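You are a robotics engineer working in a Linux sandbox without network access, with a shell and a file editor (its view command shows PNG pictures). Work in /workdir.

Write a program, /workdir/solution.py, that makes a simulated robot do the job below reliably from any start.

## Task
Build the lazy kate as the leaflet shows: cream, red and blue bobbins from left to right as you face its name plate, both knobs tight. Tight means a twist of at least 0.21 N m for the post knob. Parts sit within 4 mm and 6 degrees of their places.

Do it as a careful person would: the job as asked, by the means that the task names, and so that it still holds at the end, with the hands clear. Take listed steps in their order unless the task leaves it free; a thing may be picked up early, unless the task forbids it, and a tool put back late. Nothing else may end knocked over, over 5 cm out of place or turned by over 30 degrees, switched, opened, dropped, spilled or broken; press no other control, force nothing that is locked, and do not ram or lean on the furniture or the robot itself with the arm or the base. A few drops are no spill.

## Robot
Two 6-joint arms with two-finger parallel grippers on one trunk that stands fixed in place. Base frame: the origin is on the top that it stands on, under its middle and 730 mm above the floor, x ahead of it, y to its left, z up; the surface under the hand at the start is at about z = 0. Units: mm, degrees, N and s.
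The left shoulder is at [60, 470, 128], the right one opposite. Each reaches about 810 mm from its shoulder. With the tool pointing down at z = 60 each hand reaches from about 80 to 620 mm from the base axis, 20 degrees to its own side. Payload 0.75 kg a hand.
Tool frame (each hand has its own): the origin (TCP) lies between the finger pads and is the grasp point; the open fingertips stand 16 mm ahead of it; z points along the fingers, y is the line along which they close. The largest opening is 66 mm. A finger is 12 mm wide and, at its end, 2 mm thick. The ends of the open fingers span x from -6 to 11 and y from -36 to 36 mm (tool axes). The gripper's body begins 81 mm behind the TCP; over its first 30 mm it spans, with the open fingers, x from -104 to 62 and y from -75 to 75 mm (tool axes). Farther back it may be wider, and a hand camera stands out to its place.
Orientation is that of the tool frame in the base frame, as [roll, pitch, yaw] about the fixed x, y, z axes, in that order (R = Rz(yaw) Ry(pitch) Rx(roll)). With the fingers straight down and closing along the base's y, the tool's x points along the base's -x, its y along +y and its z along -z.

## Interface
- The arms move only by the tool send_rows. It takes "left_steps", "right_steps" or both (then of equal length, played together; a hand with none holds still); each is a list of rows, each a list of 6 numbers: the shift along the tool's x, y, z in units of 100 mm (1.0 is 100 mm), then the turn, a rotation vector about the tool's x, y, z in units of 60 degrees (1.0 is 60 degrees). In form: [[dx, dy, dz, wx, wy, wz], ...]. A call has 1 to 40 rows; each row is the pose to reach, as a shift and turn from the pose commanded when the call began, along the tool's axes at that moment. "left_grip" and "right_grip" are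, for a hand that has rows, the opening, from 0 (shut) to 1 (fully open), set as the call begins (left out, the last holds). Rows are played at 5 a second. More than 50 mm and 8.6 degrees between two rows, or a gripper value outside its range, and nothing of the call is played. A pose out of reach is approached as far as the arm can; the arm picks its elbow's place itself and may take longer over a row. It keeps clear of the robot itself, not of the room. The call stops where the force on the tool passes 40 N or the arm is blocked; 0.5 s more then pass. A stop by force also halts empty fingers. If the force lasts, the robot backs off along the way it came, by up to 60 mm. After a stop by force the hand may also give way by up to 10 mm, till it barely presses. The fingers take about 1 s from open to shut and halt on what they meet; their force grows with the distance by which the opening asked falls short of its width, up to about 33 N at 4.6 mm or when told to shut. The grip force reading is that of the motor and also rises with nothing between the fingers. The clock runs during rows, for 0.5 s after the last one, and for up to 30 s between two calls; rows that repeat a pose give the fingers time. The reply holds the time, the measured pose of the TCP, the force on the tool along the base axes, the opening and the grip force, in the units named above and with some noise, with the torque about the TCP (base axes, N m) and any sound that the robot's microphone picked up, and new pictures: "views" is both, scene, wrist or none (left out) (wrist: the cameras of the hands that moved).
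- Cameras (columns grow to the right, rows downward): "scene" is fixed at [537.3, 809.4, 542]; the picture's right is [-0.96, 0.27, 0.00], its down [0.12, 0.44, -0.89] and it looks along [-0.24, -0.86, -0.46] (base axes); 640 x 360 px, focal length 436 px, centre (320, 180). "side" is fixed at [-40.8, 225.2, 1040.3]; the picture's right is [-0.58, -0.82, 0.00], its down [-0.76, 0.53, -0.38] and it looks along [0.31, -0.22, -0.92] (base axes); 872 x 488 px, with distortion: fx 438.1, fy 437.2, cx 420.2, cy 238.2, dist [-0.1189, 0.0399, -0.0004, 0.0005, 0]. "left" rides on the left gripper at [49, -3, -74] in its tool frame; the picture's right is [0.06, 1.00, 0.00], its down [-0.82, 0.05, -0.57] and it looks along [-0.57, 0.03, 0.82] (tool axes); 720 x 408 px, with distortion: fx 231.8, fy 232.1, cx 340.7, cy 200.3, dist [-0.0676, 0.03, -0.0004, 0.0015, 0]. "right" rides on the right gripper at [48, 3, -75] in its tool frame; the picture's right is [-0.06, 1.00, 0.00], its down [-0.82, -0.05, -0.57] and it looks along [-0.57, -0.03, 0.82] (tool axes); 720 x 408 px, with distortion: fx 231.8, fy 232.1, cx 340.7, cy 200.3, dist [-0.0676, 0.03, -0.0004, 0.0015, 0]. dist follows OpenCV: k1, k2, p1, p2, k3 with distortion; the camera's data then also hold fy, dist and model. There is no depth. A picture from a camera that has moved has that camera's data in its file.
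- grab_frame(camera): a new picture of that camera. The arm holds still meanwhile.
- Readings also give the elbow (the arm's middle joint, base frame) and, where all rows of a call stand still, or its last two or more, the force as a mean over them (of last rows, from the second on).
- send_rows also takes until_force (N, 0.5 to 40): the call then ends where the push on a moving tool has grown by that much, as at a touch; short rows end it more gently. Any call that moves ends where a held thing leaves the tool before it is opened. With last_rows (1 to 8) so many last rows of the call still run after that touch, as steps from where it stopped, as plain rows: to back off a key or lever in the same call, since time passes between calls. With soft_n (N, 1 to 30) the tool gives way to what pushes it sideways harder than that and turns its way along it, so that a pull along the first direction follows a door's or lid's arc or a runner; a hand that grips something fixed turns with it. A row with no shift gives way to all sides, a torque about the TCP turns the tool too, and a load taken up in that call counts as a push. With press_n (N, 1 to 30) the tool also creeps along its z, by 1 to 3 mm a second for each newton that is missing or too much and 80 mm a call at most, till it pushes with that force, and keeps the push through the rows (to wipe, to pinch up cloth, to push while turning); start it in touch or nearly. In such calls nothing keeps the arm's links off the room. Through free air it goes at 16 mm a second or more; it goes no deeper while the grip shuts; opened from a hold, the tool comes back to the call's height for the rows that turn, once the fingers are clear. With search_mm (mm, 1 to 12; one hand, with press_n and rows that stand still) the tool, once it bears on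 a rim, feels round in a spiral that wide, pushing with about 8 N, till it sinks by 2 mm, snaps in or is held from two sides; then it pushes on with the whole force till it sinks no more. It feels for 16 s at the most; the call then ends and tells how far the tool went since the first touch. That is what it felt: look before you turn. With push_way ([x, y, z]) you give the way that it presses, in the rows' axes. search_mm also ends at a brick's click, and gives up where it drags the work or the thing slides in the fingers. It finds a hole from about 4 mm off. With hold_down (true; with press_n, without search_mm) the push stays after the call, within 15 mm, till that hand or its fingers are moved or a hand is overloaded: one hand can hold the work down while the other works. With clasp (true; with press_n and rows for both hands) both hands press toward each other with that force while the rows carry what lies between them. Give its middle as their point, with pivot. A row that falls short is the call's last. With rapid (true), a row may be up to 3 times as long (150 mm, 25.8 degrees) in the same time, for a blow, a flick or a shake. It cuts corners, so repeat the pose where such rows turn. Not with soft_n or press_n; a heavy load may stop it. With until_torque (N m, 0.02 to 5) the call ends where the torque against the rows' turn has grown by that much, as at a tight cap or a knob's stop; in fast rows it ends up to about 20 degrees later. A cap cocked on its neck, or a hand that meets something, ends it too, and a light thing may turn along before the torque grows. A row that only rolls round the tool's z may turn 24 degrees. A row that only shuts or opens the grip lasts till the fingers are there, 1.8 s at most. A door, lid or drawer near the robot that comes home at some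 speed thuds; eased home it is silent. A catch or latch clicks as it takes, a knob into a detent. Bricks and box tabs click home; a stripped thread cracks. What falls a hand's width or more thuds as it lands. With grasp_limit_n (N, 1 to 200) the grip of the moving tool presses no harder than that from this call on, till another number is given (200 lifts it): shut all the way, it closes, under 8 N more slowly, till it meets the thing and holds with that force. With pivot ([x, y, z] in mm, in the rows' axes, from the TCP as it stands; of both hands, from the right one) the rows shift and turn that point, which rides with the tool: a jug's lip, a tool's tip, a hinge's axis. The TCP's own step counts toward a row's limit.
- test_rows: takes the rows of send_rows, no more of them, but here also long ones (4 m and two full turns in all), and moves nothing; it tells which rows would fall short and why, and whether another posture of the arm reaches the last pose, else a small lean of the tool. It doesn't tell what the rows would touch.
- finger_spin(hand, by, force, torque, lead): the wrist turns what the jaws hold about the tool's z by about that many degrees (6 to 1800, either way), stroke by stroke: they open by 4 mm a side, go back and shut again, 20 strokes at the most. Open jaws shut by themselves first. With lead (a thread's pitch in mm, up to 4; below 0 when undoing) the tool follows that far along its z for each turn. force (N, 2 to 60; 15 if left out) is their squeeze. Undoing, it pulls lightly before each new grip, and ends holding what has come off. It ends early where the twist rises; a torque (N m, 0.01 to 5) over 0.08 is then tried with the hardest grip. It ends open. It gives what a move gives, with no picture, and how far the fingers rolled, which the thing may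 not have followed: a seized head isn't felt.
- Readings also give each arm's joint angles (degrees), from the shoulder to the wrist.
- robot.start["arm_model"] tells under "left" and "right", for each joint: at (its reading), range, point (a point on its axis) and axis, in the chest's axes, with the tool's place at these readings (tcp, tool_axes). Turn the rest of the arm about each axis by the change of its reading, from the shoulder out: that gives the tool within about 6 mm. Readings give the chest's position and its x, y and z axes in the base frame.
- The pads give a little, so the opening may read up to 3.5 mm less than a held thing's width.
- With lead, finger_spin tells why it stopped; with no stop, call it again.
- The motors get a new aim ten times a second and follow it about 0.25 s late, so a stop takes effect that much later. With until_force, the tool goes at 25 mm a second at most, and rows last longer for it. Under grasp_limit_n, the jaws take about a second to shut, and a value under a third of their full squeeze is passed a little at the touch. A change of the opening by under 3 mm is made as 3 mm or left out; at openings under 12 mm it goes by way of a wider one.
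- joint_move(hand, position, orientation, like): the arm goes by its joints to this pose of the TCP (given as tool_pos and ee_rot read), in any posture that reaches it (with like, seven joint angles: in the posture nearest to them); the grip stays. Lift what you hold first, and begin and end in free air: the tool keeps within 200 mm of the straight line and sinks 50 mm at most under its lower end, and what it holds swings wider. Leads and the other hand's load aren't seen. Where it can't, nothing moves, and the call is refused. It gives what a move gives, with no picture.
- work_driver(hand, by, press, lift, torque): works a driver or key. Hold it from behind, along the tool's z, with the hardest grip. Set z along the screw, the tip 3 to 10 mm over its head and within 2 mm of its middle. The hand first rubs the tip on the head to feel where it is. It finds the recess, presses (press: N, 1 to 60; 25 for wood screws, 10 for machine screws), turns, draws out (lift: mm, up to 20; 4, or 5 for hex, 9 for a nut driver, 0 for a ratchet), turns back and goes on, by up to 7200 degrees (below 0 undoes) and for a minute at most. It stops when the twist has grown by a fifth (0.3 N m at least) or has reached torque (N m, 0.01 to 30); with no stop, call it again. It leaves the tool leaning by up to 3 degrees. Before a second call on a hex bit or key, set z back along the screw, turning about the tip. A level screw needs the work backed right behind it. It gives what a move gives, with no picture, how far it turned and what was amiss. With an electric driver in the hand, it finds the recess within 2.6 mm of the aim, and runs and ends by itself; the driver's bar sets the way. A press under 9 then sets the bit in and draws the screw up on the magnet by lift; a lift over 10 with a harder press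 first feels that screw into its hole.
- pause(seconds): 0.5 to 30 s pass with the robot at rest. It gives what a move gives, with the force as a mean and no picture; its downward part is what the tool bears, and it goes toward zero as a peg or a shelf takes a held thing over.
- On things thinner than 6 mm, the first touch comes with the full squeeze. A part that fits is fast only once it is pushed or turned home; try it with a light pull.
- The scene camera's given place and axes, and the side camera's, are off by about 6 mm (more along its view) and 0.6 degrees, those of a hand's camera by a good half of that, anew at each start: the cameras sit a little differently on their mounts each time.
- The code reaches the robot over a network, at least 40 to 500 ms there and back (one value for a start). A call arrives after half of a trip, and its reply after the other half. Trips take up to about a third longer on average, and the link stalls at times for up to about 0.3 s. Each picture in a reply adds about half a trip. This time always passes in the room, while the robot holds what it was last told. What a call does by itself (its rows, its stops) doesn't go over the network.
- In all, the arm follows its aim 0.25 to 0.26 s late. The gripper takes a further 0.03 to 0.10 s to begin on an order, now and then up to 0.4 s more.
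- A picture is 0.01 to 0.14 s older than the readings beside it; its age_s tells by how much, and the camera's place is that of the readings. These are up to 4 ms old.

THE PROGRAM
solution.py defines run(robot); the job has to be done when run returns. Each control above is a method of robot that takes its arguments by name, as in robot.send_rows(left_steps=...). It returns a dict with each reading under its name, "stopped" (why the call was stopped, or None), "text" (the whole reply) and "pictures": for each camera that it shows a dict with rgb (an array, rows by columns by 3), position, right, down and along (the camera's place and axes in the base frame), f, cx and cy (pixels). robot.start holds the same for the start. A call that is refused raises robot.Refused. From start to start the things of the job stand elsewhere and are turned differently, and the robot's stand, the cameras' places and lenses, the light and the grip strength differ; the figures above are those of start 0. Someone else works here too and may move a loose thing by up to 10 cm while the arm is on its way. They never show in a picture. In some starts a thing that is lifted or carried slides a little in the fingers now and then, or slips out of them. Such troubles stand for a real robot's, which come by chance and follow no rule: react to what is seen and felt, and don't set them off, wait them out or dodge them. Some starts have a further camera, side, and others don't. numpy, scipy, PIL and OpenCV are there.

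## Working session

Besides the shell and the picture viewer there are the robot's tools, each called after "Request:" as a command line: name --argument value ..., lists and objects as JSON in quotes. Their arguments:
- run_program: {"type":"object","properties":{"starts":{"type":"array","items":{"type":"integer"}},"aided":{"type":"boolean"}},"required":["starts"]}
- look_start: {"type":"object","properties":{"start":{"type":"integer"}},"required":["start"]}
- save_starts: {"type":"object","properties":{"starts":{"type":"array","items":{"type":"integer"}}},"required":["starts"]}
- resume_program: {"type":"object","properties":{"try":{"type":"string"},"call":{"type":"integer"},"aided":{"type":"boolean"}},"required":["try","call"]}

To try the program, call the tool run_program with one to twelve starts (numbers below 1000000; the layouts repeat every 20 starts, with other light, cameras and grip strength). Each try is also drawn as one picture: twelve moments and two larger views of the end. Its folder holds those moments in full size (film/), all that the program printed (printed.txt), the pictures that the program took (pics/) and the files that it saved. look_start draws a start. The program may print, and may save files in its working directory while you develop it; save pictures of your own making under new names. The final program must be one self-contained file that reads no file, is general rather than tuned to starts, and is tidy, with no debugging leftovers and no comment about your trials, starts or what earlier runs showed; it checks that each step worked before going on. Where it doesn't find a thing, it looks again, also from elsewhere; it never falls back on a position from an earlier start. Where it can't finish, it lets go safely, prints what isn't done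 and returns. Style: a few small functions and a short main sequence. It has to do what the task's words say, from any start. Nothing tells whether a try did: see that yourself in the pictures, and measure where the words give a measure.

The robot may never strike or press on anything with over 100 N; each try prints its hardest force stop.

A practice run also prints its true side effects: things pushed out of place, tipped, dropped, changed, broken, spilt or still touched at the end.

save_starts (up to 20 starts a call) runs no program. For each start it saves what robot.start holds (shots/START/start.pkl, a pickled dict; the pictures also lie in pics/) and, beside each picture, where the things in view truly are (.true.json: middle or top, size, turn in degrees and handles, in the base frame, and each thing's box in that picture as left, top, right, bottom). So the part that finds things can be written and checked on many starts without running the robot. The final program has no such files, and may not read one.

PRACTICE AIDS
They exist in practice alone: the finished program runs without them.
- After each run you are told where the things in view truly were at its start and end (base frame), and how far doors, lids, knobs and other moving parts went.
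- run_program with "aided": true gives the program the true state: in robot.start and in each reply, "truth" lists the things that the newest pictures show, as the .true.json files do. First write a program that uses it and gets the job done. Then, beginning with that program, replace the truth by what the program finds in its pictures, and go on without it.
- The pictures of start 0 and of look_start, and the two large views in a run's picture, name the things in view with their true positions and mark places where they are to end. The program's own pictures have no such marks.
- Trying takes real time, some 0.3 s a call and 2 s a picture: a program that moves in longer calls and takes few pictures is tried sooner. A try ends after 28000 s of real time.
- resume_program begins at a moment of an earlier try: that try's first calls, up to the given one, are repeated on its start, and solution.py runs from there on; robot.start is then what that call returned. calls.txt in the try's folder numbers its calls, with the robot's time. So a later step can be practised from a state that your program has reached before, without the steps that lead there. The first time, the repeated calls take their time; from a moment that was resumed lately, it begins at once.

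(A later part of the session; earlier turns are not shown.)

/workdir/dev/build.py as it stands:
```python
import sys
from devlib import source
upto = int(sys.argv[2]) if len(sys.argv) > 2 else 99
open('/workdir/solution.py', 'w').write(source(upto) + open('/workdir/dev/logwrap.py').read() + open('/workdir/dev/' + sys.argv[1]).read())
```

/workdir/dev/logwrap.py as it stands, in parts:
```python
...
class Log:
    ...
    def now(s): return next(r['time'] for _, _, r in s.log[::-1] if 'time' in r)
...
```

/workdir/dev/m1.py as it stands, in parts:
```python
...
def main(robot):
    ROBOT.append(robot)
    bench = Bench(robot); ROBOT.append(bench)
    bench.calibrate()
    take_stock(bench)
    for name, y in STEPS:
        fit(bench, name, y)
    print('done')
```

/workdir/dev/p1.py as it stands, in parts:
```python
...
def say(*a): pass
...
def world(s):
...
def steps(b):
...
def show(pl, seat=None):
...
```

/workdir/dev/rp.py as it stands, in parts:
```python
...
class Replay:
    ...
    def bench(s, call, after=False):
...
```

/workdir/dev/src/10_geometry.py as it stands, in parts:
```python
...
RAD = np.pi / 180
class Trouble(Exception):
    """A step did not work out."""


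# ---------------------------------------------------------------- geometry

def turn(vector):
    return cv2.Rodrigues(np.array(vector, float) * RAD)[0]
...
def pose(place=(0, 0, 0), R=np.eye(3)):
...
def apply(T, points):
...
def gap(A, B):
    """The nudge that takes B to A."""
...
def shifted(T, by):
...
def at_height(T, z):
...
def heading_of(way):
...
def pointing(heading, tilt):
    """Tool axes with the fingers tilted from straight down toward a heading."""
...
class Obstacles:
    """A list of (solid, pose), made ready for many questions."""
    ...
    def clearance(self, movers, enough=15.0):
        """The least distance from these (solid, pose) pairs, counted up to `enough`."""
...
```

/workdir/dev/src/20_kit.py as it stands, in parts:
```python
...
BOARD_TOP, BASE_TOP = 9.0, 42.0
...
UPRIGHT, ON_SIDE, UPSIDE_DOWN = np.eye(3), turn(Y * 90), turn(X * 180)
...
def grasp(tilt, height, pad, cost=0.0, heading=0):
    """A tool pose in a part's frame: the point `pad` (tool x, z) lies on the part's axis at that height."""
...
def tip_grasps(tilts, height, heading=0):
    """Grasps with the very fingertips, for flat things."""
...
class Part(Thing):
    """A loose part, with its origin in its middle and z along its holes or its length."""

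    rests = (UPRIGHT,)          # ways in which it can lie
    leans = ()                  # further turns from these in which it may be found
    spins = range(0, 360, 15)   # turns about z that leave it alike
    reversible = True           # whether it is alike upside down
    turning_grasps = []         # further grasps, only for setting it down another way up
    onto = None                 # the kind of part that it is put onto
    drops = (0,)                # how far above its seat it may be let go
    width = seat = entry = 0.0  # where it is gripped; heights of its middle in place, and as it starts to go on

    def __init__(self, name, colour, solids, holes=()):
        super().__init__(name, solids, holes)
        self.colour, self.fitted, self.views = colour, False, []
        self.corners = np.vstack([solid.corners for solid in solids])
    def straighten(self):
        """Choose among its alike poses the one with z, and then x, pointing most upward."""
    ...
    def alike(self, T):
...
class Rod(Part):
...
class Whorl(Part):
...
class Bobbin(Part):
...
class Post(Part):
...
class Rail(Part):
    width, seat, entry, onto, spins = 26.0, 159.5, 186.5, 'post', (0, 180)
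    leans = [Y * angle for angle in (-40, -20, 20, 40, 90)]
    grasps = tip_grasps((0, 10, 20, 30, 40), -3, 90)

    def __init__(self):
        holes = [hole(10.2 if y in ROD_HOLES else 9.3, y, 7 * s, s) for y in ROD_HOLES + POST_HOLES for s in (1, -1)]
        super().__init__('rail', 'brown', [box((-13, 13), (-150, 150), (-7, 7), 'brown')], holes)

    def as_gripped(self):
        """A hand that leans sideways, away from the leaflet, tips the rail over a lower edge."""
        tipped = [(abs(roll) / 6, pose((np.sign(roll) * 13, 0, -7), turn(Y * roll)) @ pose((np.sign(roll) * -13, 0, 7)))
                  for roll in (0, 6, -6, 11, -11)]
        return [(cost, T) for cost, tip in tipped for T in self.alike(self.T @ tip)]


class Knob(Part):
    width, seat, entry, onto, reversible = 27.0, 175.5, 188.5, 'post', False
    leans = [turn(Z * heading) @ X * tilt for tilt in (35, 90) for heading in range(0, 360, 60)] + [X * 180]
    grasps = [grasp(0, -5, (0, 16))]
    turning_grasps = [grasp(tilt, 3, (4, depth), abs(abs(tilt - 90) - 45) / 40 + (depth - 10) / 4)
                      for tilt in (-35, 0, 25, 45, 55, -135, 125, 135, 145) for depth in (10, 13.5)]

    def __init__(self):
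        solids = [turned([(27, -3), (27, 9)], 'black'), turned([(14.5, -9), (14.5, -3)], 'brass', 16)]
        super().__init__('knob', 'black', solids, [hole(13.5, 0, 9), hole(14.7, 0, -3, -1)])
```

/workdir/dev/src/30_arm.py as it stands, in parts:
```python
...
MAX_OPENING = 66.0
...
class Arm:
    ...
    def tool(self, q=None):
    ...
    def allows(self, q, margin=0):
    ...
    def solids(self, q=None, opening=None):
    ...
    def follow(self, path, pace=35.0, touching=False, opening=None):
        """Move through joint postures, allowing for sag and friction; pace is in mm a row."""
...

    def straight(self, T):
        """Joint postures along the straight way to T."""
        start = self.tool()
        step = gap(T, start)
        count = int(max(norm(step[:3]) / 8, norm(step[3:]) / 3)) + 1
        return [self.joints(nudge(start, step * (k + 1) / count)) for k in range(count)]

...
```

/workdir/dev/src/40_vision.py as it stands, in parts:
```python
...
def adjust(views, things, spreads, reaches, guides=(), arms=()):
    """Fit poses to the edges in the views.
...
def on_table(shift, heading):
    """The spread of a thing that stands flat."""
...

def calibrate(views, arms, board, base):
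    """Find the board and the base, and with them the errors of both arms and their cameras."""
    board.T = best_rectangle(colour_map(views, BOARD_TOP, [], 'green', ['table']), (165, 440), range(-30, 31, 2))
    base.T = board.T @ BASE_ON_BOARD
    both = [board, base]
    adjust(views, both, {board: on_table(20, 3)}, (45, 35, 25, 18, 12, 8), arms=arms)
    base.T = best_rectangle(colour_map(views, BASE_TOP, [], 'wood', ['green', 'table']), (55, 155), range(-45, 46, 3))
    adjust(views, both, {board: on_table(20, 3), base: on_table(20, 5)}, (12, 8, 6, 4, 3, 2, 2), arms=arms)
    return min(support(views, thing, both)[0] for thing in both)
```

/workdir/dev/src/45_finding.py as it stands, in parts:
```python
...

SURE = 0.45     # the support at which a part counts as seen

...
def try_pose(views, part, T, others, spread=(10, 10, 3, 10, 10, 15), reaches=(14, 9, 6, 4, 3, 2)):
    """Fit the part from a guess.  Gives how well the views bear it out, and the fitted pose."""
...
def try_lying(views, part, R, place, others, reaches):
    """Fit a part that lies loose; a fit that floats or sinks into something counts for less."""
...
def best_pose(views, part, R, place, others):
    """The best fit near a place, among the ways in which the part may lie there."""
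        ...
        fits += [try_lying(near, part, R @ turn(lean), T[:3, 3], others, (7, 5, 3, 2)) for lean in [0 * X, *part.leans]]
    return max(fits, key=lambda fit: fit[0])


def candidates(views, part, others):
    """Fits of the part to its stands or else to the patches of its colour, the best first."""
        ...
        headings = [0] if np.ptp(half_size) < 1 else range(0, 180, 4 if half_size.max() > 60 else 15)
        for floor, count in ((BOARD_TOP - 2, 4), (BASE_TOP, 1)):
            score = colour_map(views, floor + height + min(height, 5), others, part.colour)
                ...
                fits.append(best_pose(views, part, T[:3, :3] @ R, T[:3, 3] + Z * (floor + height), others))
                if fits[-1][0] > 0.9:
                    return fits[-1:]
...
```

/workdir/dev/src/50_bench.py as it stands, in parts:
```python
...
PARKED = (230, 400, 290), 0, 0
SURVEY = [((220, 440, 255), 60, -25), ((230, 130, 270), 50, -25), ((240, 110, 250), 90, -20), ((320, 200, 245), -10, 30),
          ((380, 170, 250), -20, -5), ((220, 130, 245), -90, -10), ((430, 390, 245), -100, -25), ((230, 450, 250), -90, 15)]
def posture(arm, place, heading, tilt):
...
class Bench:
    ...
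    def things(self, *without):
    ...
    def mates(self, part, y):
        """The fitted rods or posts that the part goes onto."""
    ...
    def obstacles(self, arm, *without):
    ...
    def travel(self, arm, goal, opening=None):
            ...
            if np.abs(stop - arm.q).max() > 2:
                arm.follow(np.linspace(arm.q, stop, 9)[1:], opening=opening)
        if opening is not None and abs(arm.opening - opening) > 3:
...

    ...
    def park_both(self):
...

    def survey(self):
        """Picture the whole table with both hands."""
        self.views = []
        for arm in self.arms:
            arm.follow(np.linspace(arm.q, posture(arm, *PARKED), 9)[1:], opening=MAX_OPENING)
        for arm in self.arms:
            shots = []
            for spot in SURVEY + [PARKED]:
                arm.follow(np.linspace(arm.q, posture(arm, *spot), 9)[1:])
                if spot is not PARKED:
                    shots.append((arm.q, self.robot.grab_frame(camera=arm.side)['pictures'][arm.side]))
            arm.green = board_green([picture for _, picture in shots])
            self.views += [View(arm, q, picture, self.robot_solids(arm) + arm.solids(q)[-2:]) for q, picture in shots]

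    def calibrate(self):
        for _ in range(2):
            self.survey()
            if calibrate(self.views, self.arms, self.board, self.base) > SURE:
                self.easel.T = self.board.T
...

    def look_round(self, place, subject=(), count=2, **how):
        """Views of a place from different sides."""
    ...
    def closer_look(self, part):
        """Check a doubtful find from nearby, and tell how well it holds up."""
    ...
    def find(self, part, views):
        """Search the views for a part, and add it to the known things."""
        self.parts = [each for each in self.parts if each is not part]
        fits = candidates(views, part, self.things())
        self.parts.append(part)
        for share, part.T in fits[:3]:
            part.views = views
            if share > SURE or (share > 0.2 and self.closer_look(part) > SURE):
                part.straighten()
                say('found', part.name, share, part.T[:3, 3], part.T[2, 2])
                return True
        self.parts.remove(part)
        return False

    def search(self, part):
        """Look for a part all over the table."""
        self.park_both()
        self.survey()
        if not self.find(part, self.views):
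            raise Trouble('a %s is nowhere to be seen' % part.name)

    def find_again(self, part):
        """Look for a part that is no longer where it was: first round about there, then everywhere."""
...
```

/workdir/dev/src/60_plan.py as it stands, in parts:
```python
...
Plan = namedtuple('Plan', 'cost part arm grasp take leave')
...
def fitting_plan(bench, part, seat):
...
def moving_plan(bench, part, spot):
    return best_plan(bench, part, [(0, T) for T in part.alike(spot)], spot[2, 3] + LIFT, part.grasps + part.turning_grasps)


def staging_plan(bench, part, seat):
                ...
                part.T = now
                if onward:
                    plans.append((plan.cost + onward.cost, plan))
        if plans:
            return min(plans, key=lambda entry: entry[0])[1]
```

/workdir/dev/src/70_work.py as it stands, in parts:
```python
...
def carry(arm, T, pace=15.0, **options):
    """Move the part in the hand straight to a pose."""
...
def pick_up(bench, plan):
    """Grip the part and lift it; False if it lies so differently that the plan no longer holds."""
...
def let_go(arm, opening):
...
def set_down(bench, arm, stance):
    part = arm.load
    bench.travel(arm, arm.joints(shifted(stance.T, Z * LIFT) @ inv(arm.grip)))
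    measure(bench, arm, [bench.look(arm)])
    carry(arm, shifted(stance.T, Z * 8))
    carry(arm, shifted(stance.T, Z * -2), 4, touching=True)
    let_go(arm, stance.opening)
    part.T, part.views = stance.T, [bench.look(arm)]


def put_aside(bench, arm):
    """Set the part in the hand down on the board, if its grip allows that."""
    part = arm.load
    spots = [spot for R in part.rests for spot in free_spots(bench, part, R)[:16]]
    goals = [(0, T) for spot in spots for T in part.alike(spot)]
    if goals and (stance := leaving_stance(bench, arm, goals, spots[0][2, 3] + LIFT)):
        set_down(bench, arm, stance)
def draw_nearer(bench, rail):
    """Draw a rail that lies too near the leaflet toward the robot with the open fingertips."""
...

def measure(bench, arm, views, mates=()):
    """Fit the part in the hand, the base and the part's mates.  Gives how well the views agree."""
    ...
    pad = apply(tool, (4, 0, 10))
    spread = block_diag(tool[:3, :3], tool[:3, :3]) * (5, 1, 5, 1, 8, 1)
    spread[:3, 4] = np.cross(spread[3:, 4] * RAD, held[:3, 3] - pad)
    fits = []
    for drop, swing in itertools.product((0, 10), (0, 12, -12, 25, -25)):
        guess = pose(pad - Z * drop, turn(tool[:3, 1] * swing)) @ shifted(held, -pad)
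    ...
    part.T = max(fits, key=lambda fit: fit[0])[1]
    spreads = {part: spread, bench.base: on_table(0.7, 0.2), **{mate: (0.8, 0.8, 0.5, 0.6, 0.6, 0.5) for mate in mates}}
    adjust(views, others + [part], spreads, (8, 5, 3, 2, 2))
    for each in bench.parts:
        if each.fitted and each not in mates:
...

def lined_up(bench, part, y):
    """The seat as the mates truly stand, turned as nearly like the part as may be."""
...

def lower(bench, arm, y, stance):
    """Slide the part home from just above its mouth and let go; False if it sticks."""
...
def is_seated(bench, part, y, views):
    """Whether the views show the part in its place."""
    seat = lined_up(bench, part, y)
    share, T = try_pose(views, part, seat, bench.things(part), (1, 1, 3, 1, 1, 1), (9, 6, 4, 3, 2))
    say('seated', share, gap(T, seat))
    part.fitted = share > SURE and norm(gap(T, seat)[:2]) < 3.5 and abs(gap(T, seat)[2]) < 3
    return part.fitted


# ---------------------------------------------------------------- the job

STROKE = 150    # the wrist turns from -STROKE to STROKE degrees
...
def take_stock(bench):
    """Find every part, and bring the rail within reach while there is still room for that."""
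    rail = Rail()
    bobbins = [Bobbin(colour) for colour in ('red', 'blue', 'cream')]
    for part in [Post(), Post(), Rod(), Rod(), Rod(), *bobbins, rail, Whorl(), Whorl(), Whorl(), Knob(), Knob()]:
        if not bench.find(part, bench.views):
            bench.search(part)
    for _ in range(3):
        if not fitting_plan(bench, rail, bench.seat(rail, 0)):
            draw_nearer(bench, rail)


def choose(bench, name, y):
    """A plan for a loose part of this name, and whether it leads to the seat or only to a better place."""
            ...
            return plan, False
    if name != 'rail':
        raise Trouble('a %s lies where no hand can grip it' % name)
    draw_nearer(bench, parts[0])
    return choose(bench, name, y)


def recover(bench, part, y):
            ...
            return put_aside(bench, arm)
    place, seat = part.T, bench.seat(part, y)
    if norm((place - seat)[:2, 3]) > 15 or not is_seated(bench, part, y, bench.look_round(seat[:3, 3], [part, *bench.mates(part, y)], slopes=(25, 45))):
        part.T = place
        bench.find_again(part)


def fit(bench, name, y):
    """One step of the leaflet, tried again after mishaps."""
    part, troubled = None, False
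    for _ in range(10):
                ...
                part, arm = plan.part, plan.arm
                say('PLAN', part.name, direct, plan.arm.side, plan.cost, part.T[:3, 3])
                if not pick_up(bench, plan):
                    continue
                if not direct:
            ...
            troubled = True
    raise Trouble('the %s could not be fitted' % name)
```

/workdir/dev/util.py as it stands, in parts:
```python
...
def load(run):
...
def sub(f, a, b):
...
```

```bash
cd /workdir/dev; export OMP_NUM_THREADS=1; python3 - <<'E'
from util import sub
# kit
sub('20', """    grasps = tip_grasps((0, 10, 20, 30, 40), -3, 90)
""", """    grasps = tip_grasps((0, 10, 20, 30, 40), -3, 90)
    spare_grasps = [(shifted(G, Y * y), cost + abs(y) / 40) for G, cost in grasps for y in (-126, -70, 70, 126)]
""")
sub('20', """        \"\"\"A hand that leans sideways, away from the leaflet, tips the rail over a lower edge.\"\"\"
""", """        \"\"\"A steep rail is gripped across its corners; a hand that leans sideways tips a flat one over an edge.\"\"\"
        if 0.4 < abs(self.T[2, 0]) < 0.85:
            return [(0, T) for T in self.alike(self.T @ pose(R=turn(Y * 28 * np.sign(self.T[2, 0]))))]
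""")
sub('20', "    turning_grasps = []         # further grasps, only for setting it down another way up", "    spare_grasps = []           # further grasps, only for setting it down elsewhere or another way up")
sub('20', """    turning_grasps = [grasp(tilt, 3, (4, depth), abs(abs(tilt - 90) - 45) / 40 + (depth - 10) / 4)
                      for tilt in (-35, 0, 25, 45, 55, -135, 125, 135, 145) for depth in (10, 13.5)]""",
"""    spare_grasps = [grasp(tilt, 3, (4, depth), abs(abs(tilt - 90) - 45) / 40 + (depth - 10) / 4)
                    for tilt in (-35, 0, 25, 45, 55, 90, 125, 135, 145, -135) for depth in (10, 13.5)]""")
sub('60', "part.grasps + part.turning_grasps", "part.grasps + part.spare_grasps")
sub('60', """                if onward:
                    plans.append((plan.cost + onward.cost, plan))
""", """                if onward or (R is ON_SIDE and now[2, 2] < -0.7):
                    plans.append((plan.cost + (onward.cost if onward else 10), plan))
""")
# finding
sub('45', "((BOARD_TOP - 2, 4), (BASE_TOP, 1))", "((BOARD_TOP - 2, 10), (BASE_TOP, 2))")
sub('45', "if fits[-1][0] > 0.9:", "if fits[-1][0] > CLEAR:")
sub('45', "SURE = 0.45     # the support at which a part counts as seen", "SURE, CLEAR = 0.45, 0.65    # the support at which a part counts as seen, and as seen beyond doubt")
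sub('45', """    return max(fits, key=lambda fit: fit[0])


def candidates""", """    share, T = max(fits, key=lambda fit: fit[0])
    if 0.25 < share < CLEAR:
        depth = pointing(heading_of(T[:3, 3] - near[0].eye), 90)[:, 2]
        fits += [try_lying(near, part, R @ turn(lean), T[:3, 3] + depth * by, others, (7, 5, 3, 2))
                 for lean in [0 * X, *part.leans][:6] for by in (-14, 14)]
    return max(fits, key=lambda fit: fit[0])


def candidates""")
# bench
sub('50', '''    def survey(self):
        """Picture the whole table with both hands."""
        self.views = []''', '''    def survey(self, aside):
        """Picture the whole table with both hands; `aside` (-1, 0 or 1) varies from where."""
        self.views = []''')
sub('50', """            for spot in SURVEY + [PARKED]:
                arm.follow(np.linspace(arm.q, posture(arm, *spot), 9)[1:])
                if spot is not PARKED:
                    shots.append((arm.q, self.robot.grab_frame(camera=arm.side)['pictures'][arm.side]))
""", """            for place, heading, tilt in SURVEY:
                arm.swing(posture(arm, place + aside * np.array([15, 35, 0]), heading + aside * 15, tilt))
                shots.append((arm.q, self.robot.grab_frame(camera=arm.side)['pictures'][arm.side]))
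            arm.swing(posture(arm, *PARKED))
""")
sub('50', "            arm.follow(np.linspace(arm.q, posture(arm, *PARKED), 9)[1:], opening=MAX_OPENING)", "            arm.swing(posture(arm, *PARKED), MAX_OPENING)")
sub('50', "                arm.follow(np.linspace(arm.q, stop, 9)[1:], opening=opening)", "                arm.swing(stop, opening)")
sub('30', """    def straight(self, T):""", """    def swing(self, q, opening=None):
        self.follow(np.linspace(self.q, q, 9)[1:], opening=opening)

    def straight(self, T):""")
sub('50', """        for _ in range(2):
            self.survey()
""", """        for aside in (0, 1, -1):
            self.survey(aside)
""")
sub('50', """        self.parts = [each for each in self.parts if each is not part]
        fits = candidates(views, part, self.things())
        self.parts.append(part)
        for share, part.T in fits[:3]:
            part.views = views
            if share > SURE or (share > 0.2 and self.closer_look(part) > SURE):
                part.straighten()
                say('found', part.name, share, part.T[:3, 3], part.T[2, 2])
                return True
        self.parts.remove(part)
        return False
""", """        last, fits = part.T, candidates(views, part, self.things())
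        self.parts.append(part)
        for share, part.T in fits[:3]:
            part.views = views
            if share > 0.55 or (share > 0.2 and self.closer_look(part) > SURE):
                part.straighten()
                say('found', part.name, share, part.T[:3, 3], part.T[2, 2])
                return True
        self.parts.remove(part)
        part.T = last
        return False
""")
sub('50', '''        """Look for a part all over the table."""
        self.park_both()
        self.survey()
        if not self.find(part, self.views):
            raise Trouble('a %s is nowhere to be seen' % part.name)
''', '''        """Look for a part all over the table, from other places than at first."""
        for aside in (1, -1):
            self.park_both()
            self.survey(aside)
            if self.find(part, self.views):
                return
        raise Lost('a %s is nowhere to be seen' % part.name)
''')
sub('10', '''    """A step did not work out."""
''', '''    """A step did not work out."""


class Lost(Exception):
    """The job cannot go on."""
''')
sub('40', '''def calibrate(views''', '''def pivoted(T, point, axes, spread):
    """The spread of a thing at T that shifts along these axes and turns about them through a point."""
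    nudges = block_diag(axes, axes) * spread
    nudges[:3, 3:] = np.cross(nudges[3:, 3:].T * RAD, T[:3, 3] - point).T
    return nudges


def calibrate(views''')
# work
sub('70', """    spread = block_diag(tool[:3, :3], tool[:3, :3]) * (5, 1, 5, 1, 8, 1)
    spread[:3, 4] = np.cross(spread[3:, 4] * RAD, held[:3, 3] - pad)
    fits = []
""", """    spread, fits = pivoted(held, pad, tool[:3, :3], (5, 1, 5, 1, 8, 1)), []
""")
sub('70', """    spreads = {part: spread, bench.base: on_table(0.7, 0.2), **{mate: (0.8, 0.8, 0.5, 0.6, 0.6, 0.5) for mate in mates}}
    adjust(views, others + [part], spreads, (8, 5, 3, 2, 2))
""", """    adjust(views, others + [part], {part: spread, bench.base: on_table(0.7, 0.2), **play_of(mates)}, (8, 5, 3, 2, 2))
""")
sub('70', '''def measure(bench''', '''def play_of(mates):
    """The spreads of rods or posts that may lean in their holes."""
    return {mate: pivoted(mate.T, at_height(mate.T, BASE_TOP - 10)[:3, 3], UPRIGHT, (0.4, 0.4, 0.3, 1, 1, 0.5)) for mate in mates}


def measure(bench''')
sub('70', '''    part = arm.load
    goal = lined_up(bench, part, y)
    carry(arm, at_height(goal, part.entry - 9), 3, touching=True)
    say('enter', gap(part.T, at_height(goal, part.entry - 9)))
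    if part.T[2, 3] > part.entry - 4.5:
        return False
    height = stance.T[2, 3]
    bottom = pose((*bench.seat(part, y)[:2, 3], height - 3 * (height <= part.seat)), goal[:3, :3])
    carry(arm, bottom, 7, touching=True)
    say('bottom', gap(part.T, bottom), height - part.seat)
    if part.T[2, 3] > height + (4 if height <= part.seat else 15):
        return False
    let_go(arm, stance.opening)
    return True
''', '''    part, height = arm.load, stance.T[2, 3]
    goal = lined_up(bench, part, y)
    if not sink(arm, at_height(goal, part.entry - 9), 3, 4.5):
        return False
    goal[:2, 3] = bench.seat(part, y)[:2, 3]
    ways = np.array([0 * X, X, -X, Y, -Y]) * 3
    any(sink(arm, shifted(at_height(goal, part.entry - 18), way), 3, 5) for way in ways)
    depth, slack = (3, 7) if height <= part.seat else (0, 15)
    if not any(sink(arm, shifted(at_height(goal, height - depth), way), 7, slack) for way in ways):
        return False
    let_go(arm, stance.opening)
    return True
''')
sub('70', '''def lower(bench''', '''def sink(arm, T, pace, slack):
    """Lower the part in the hand toward a pose, and tell whether it gets within `slack` of that height."""
    carry(arm, T, pace, touching=True)
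    say('sink', T[2, 3], gap(arm.load.T, T))
    return arm.load.T[2, 3] < T[2, 3] + slack


def lower(bench''')
sub('70', '''    """Whether the views show the part in its place."""
    seat = lined_up(bench, part, y)
    share, T = try_pose(views, part, seat, bench.things(part), (1, 1, 3, 1, 1, 1), (9, 6, 4, 3, 2))
    say('seated', share, gap(T, seat))
    part.fitted = share > SURE and norm(gap(T, seat)[:2]) < 3.5 and abs(gap(T, seat)[2]) < 3
    return part.fitted
''', '''    """Whether the views show the part in its place; they also show how its mates lean now."""
    seat, others, before = bench.seat(part, y), bench.things(part), part.T
    share, T = try_pose(views, part, seat, others, (2, 2, 2, 1, 1, 1), (9, 6, 4, 3, 2))
    part.fitted = share > SURE and norm(gap(T, seat)[:2]) < 4 and abs(gap(T, seat)[2]) < 3
    if not part.fitted:
        part.T = before
    elif mates := bench.mates(part, y):
        adjust(views, others + [part], play_of(mates), (12, 8, 5, 3, 2), [part, bench.base])
    say('seated', share, gap(T, seat), [(apply(m.T, Z * 77) - seat[:3, 3])[:2].round(1) for m in bench.mates(part, y)])
    return part.fitted
''')
sub('70', '''    """Find every part, and bring the rail within reach while there is still room for that."""
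    rail = Rail()
    bobbins = [Bobbin(colour) for colour in ('red', 'blue', 'cream')]
    for part in [Post(), Post(), Rod(), Rod(), Rod(), *bobbins, rail, Whorl(), Whorl(), Whorl(), Knob(), Knob()]:
        if not bench.find(part, bench.views):
            bench.search(part)
    for _ in range(3):
        if not fitting_plan(bench, rail, bench.seat(rail, 0)):
            draw_nearer(bench, rail)
''', '''    bobbins = [Bobbin(colour) for colour in ('red', 'blue', 'cream')]
    for part in [Post(), Post(), Rod(), Rod(), Rod(), *bobbins, Rail(), Whorl(), Whorl(), Whorl(), Knob(), Knob()]:
        if not bench.find(part, bench.views):
            bench.search(part)
''')
sub('70', '''    if name != 'rail':
        raise Trouble('a %s lies where no hand can grip it' % name)
    draw_nearer(bench, parts[0])
    return choose(bench, name, y)
''', '''    return Plan(0, parts[0], None, None, None, None), False
''')
sub('70', '''    place, seat = part.T, bench.seat(part, y)
    if norm((place - seat)[:2, 3]) > 15 or not is_seated(bench, part, y, bench.look_round(seat[:3, 3], [part, *bench.mates(part, y)], slopes=(25, 45))):
        part.T = place
        bench.find_again(part)
''', '''    seat = bench.seat(part, y)
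    if norm((part.T - seat)[:2, 3]) < 15:
        views = bench.look_round(seat[:3, 3], [part, *bench.mates(part, y)], slopes=(25, 45))
        if is_seated(bench, part, y, views) or is_stuck(bench, part, views):
            return
    bench.find_again(part)
''')
sub('70', '''# ---------------------------------------------------------------- the job
''', '''def is_stuck(bench, part, views):
    """Whether the views show the part somewhere between its mouth and its seat."""
    before = part.T
    heights = np.arange(part.entry, part.seat, -8)
    share, T = max((try_pose(views, part, at_height(before, z), bench.things(part), (3, 3, 4, 5, 5, 3)) for z in heights), key=lambda fit: fit[0])
    say('stuck', share, T[:3, 3])
    part.T, part.views = T if share > 0.55 else before, views
    return share > 0.55


# ---------------------------------------------------------------- the job
''')
sub('70', '''def fit(bench, name, y):
    """One step of the leaflet, tried again after mishaps."""
''', '''def fit(bench, name, y, only_ready=False):
    """One step of the leaflet, tried again after mishaps; or only bring the part to where it can be gripped."""
''')
sub('70', '''                say('PLAN', part.name, direct, plan.arm.side, plan.cost, part.T[:3, 3])
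                if not pick_up(bench, plan):
''', '''                say('PLAN', part.name, direct, arm and arm.side, plan.cost, part.T[:3, 3], plan.leave and plan.leave.T[:3, 3])
                if direct and only_ready:
                    return
                if not arm:
                    draw_nearer(bench, part)
                    continue
                if not pick_up(bench, plan):
''')
sub('70', "    raise Trouble('the %s could not be fitted' % name)", "    raise Lost('the %s could not be fitted' % name)")
sub('m1.py', "    take_stock(bench)\n", "    take_stock(bench)\n    fit(bench, 'rail', 0, only_ready=True)\n")
E
cat > t16.py <<'E'
from p1 import *
b = world(2)
for p, seat in steps(b): p.T = seat
for a in b.arms:
    for aside in (0, 1, -1):
        ob = Obstacles(b.obstacles(a)); qs = [posture(a, *PARKED)] + [posture(a, p + aside * np.array([15, 35, 0]), h + aside * 15, t) for p, h, t in SURVEY] + [posture(a, *PARKED)]
        print(a.side, aside, [bool(a.allows(q)) for q in qs], [round(float(min(ob.clearance(a.solids(q, 66), 60) for q in np.linspace(u, v, 10)))) for u, v in zip(qs, qs[1:])], [q.round() for q in qs if not a.allows(q)])
E
python3 t16.py; (python3 p1.py 8 6 17 7 9 & python3 p1.py 8 13 1 4; wait)
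```

```text
left 0 [True, True, True, True, True, True, True, True, True, True] [24, 28, 50, 31, 34, 33, 40, 21, 20] []
left 1 [True, True, True, True, True, True, True, True, True, True] [-13, -13, 49, 40, 34, 34, 40, 22, 22] []
left -1 [True, True, True, True, True, True, True, True, True, True] [24, 27, 45, 30, 32, 32, 36, 22, 20] []
right 0 [True, True, True, True, True, True, True, True, True, True] [24, 28, 50, 42, 34, 33, 41, 21, 20] []
right 1 [True, True, True, True, True, True, True, True, True, True] [-13, -13, 49, 47, 34, 34, 40, 22, 22] []
right -1 [True, True, True, True, True, True, True, True, True, True] [24, 27, 45, 41, 32, 32, 36, 22, 20] []
6 rail [506. -72.  14.] STAGE ('r c5.0 (h90 t41 o44 c0.5)->(h90 t40 o44 c0.8 z16)', array([ 455., -230.,   16.]), np.float64(1.0)) 0.9s
6 rail [ 455. -230.   16.] r c0.9 (h90 t20 o44 c0.7)->(h90 t20 o44 c0.2 z0) 0.0s
6 knob [196. 358.  18.] STAGE ('l c2.2 (h-120 t25 o45 c1.3)->(h-60 t25 o45 c0.4 z18)', array([390., 310.,  18.]), np.float64(1.0)) 8.6s
6 knob [390. 310.  18.] l c0.0 (h-30 t0 o45 c0.0)->(h-45 t0 o45 c0.0 z0) 0.0s
6 total 12s
17 rail [486. 115.  16.] STAGE ('l c11.8 (h-91 t41 o34 c7.3)->(h-90 t40 o44 c0.9 z16)', array([390., 200.,  16.]), np.float64(1.0)) 5.3s
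17 rail [390. 200.  16.] l c0.5 (h-90 t20 o44 c0.3)->(h-90 t20 o44 c0.2 z0) 0.0s
17 knob [152. 299.   9.] STAGE ('l c3.5 (h180 t25 o45 c2.6)->(h-0 t25 o45 c0.4 z18)', array([390., 260.,  18.]), np.float64(1.0)) 6.6s
17 knob [390. 260.  18.] l c0.0 (h-30 t0 o45 c0.0)->(h-45 t0 o45 c0.0 z0) 0.0s
17 total 14s
7 rail [489.  54.  16.] STAGE None 4.9s
7 knob [180. 309.  18.] STAGE ('l c1.8 (h-135 t25 o45 c0.9)->(h-0 t25 o45 c0.4 z18)', array([390., 260.,  18.]), np.float64(1.0)) 7.2s
7 knob [390. 260.  18.] l c0.0 (h-30 t0 o45 c0.0)->(h-45 t0 o45 c0.0 z0) 0.0s
7 total 14s
9 rail [464.  -9.  19.] STAGE ('r c6.9 (h81 t18 o44 c3.0)->(h90 t20 o44 c0.7 z16)', array([ 275., -340.,   16.]), np.float64(1.0)) 2.5s
9 rail [ 275. -340.   16.] r c0.6 (h90 t20 o44 c0.4)->(h90 t20 o44 c0.1 z0) 0.0s
9 knob [221. -62.  18.] STAGE ('l c1.1 (h-15 t25 o45 c0.4)->(h-45 t25 o45 c0.2 z18)', array([ 205., -100.,   18.]), np.float64(1.0)) 4.7s
9 knob [ 205. -100.   18.] r c0.3 (h165 t0 o45 c0.2)->(h60 t0 o45 c0.0 z0) 0.1s
9 total 9s
13 knob [ 134. -107.    9.] STAGE ('r c4.9 (h-152 t35 o45 c0.6)->(h0 t56 o45 c3.2 z22)', array([ 205., -100.,   22.]), np.float64(0.0)) 14.9s
13 knob [ 205. -100.   22.] STAGE ('r c6.0 (h0 t30 o45 c3.7)->(h180 t0 o45 c0.3 z22)', array([ 205., -100.,   22.]), np.float64(0.0)) 17.0s
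13 knob [ 205. -100.   22.] STAGE ('r c1.5 (h180 t45 o45 c0.5)->(h120 t45 o45 c1.0 z18)', array([ 455., -220.,   18.]), np.float64(1.0)) 3.6s
13 total 38s
1 knob [196. 350.  18.] STAGE ('l c2.0 (h-45 t35 o45 c0.0)->(h-30 t35 o45 c0.0 z18)', array([335., 320.,  18.]), np.float64(1.0)) 7.4s
1 knob [335. 320.  18.] l c0.0 (h-30 t0 o45 c0.0)->(h-45 t0 o45 c0.0 z0) 0.0s
1 knob [ 159. -198.   13.] STAGE ('r c1.5 (h95 t38 o45 c0.1)->(h120 t55 o45 c1.1 z18)', array([ 455., -220.,   18.]), np.float64(1.0)) 3.9s
1 knob [ 455. -220.   18.] r c0.1 (h-15 t0 o45 c0.1)->(h60 t0 o45 c0.0 z0) 0.0s
1 total 13s
4 knob [ 157. -330.   13.] STAGE ('r c2.5 (h78 t38 o45 c0.4)->(h120 t55 o45 c1.0 z18)', array([ 455., -220.,   18.]), np.float64(1.0)) 3.8s
4 knob [ 455. -220.   18.] r c0.1 (h-15 t0 o45 c0.1)->(h60 t0 o45 c0.0 z0) 0.0s
4 total 6s
```

```bash
cd /workdir/dev; export OMP_NUM_THREADS=1; python3 - <<'E'
from util import sub
sub('50', "place + aside * np.array([15, 35, 0]), heading + aside * 15, tilt", "place + aside * np.array([12, -25, 0]), heading - aside * 12, tilt")
sub('50', "`aside` (-1, 0 or 1)", "`aside` (0, 1 or 2)")
sub('50', "for aside in (0, 1, -1):", "for aside in range(3):")
sub('50', "for aside in (1, -1):", "for aside in (1, 2):")
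sub('70', """    return Plan(0, parts[0], None, None, None, None), False
""", """    if name != 'rail':
        raise Lost('a %s lies where no hand can grip it' % name)
    return Plan(0, parts[0], None, None, None, None), False
""")
sub('t16.py', "for aside in (0, 1, -1)", "for aside in (1, 2)")
sub('t16.py', "p + aside * np.array([15, 35, 0]), h + aside * 15", "p + aside * np.array([12, -25, 0]), h - aside * 12")
E
python3 t16.py; cat > t17.py <<'E'
from p1 import *
for s in map(int, sys.argv[1:]):
    b = world(s); r = [p for p in b.parts if p.name == 'rail'][0]; t = time.time()
    pl, direct = choose(b, 'rail', 0)
    print(s, r.T[:3, 3], direct, pl.arm and (show(pl), pl.leave.T[:3, 3].round(), pl.grasp[:3, 3].round()), '%.0fs' % (time.time() - t))
E
python3 t17.py 6 17 7 9 4 & python3 - <<'E'
from rp import *
import time
R = Replay('011_start46'); b = R.bench(36); V = R.survey(b); r = [p for p in b.parts if p.name == 'rail'][0]; t = time.time()
print([(round(s, 2), T[:3, 3], round(T[2, 2], 2)) for s, T in candidates(V, r, b.things(r))[:3]], time.time() - t)
R = Replay('011_start53'); b = R.bench(36); V = R.survey(b); t = time.time()
print([(round(s, 2), T[:3, 3], round(T[2, 2], 2)) for s, T in candidates(V, Knob(), b.things())[:3]], time.time() - t)
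E
wait
```

```text
left 1 [True, True, True, True, True, True, True, True, True, True] [24, 33, 43, 29, 27, 27, 37, 25, 24] []
left 2 [True, True, True, True, True, False, True, True, True, True] [24, 33, 33, 31, 24, 24, 32, 30, 24] [array([-45.,  39.,  26.,  -0., 120.,  -2.])]
right 1 [True, True, True, True, True, True, True, True, True, True] [24, 33, 43, 32, 28, 28, 36, 25, 24] []
right 2 [True, True, True, True, True, False, True, True, True, True] [24, 33, 33, 31, 24, 24, 32, 30, 24] [array([ 45.,  39.,  26.,   0., 120.,   1.])]
6 [506. -72.  14.] False ('r c6.0 (h90 t31 o44 c1.7)->(h90 t30 o44 c1.0 z16)', array([ 275., -290.,   16.]), array([  -0., -127.,   13.])) 0s
17 [486. 115.  16.] False None 2s
7 [489.  54.  16.] False None 2s
9 [464.  -9.  19.] False ('r c6.9 (h81 t9 o44 c3.1)->(h90 t10 o44 c0.4 z16)', array([ 275., -340.,   16.]), array([   0., -124.,   12.])) 1s
4 [491. 249.  16.] True ('l c4.3 (h-89 t30 o44 c3.9)->(h-90 t30 o44 c0.2 z160)', array([305.,  20., 160.]), array([-0., -1., 13.])) 0s
[(np.float64(0.84), array([510.32, -74.09,  13.72]), np.float64(0.78))] 5.9160051345825195
[(np.float64(0.53), array([ 131.09, -107.8 ,    9.28]), np.float64(-1.0)), (np.float64(0.16), array([375.65,  76.18,  21.72]), np.float64(-0.01)), (np.float64(0.1), array([476.41, 441.79,  19.21]), np.float64(0.81))] 4.532000303268433
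```

```bash
cd /workdir/dev; export OMP_NUM_THREADS=1; python3 - <<'E'
from util import sub
sub('60', "(-130, -60, 0, 55, 120)", "(-130, -60, 0, 55, 132)")
sub('60', "plans.append((plan.cost + (onward.cost if onward else 10), plan))", "plans.append((plan.cost + (onward.cost if onward else 10) + norm((spot - now)[:3, 3]) / 60, plan))")
sub('60', "spots.append((abs(T[1, 3]) / 20 + norm(T[:2, 3] - part.T[:2, 3]) / 30 - room, T))", "spots.append((abs(T[1, 3]) / 20 + norm(T[:2, 3] - part.T[:2, 3]) / 15 - room, T))")
E
python3 t17.py 6 17 7 9 4; (python3 p1.py 8 0 12 14 16 18 & python3 p1.py 8 13 1 4; wait) | grep -v "c0\.[0-9] (h.*z0)"; python3 build.py m1.py
```

```text
6 [506. -72.  14.] False ('r c6.0 (h90 t31 o44 c1.7)->(h90 t30 o44 c1.0 z16)', array([ 275., -290.,   16.]), array([  -0., -127.,   13.])) 1s
17 [486. 115.  16.] False None 3s
7 [489.  54.  16.] False None 4s
9 [464.  -9.  19.] False ('r c6.9 (h81 t9 o44 c3.1)->(h90 t10 o44 c0.4 z16)', array([ 275., -340.,   16.]), array([   0., -124.,   12.])) 2s
4 [491. 249.  16.] True ('l c4.3 (h-89 t30 o44 c3.9)->(h-90 t30 o44 c0.2 z160)', array([305.,  20., 160.]), array([-0., -1., 13.])) 0s
0 knob [ 310. -174.   18.] STAGE ('r c3.0 (h30 t25 o35 c2.0)->(h-0 t25 o45 c0.4 z18)', array([ 335., -220.,   18.]), np.float64(1.0)) 7.5s
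0 total 10s
12 knob [157. 325.  11.] STAGE ('l c2.3 (h-24 t19 o45 c0.3)->(h-60 t35 o45 c0.0 z18)', array([205., 280.,  18.]), np.float64(1.0)) 3.7s
12 total 6s
14 knob [ 160. -307.   11.] STAGE ('r c2.3 (h-152 t12 o45 c1.2)->(h120 t25 o45 c0.6 z18)', array([ 205., -280.,   18.]), np.float64(1.0)) 4.9s
14 total 7s
16 knob [171. 351.  18.] STAGE ('l c2.4 (h-120 t35 o45 c0.2)->(h15 t35 o45 c0.2 z18)', array([205., 370.,  18.]), np.float64(1.0)) 7.6s
16 total 10s
18 knob [155. 344.   9.] STAGE ('l c4.9 (h-0 t35 o45 c2.7)->(h15 t35 o45 c0.2 z18)', array([205., 320.,  18.]), np.float64(1.0)) 7.7s
18 total 10s
13 knob [ 134. -107.    9.] STAGE ('r c4.9 (h-152 t35 o45 c0.6)->(h0 t56 o45 c3.2 z22)', array([ 205., -100.,   22.]), np.float64(0.0)) 16.1s
13 knob [ 205. -100.   22.] STAGE ('r c6.0 (h0 t30 o45 c3.7)->(h180 t0 o45 c0.3 z22)', array([ 205., -100.,   22.]), np.float64(0.0)) 18.8s
13 knob [ 205. -100.   22.] STAGE ('r c1.5 (h180 t45 o45 c0.5)->(h-0 t45 o45 c1.0 z18)', array([ 205., -100.,   18.]), np.float64(1.0)) 4.0s
13 total 41s
1 knob [196. 350.  18.] STAGE ('l c2.2 (h-45 t35 o45 c0.0)->(h15 t35 o45 c0.2 z18)', array([205., 320.,  18.]), np.float64(1.0)) 8.2s
1 knob [ 159. -198.   13.] STAGE ('r c2.6 (h95 t38 o45 c0.1)->(h-60 t55 o45 c2.2 z18)', array([ 205., -160.,   18.]), np.float64(1.0)) 4.3s
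1 total 15s
4 knob [ 157. -330.   13.] STAGE ('r c3.9 (h78 t38 o45 c0.4)->(h135 t55 o45 c2.4 z18)', array([ 205., -280.,   18.]), np.float64(1.0)) 4.1s
4 total 7s
```

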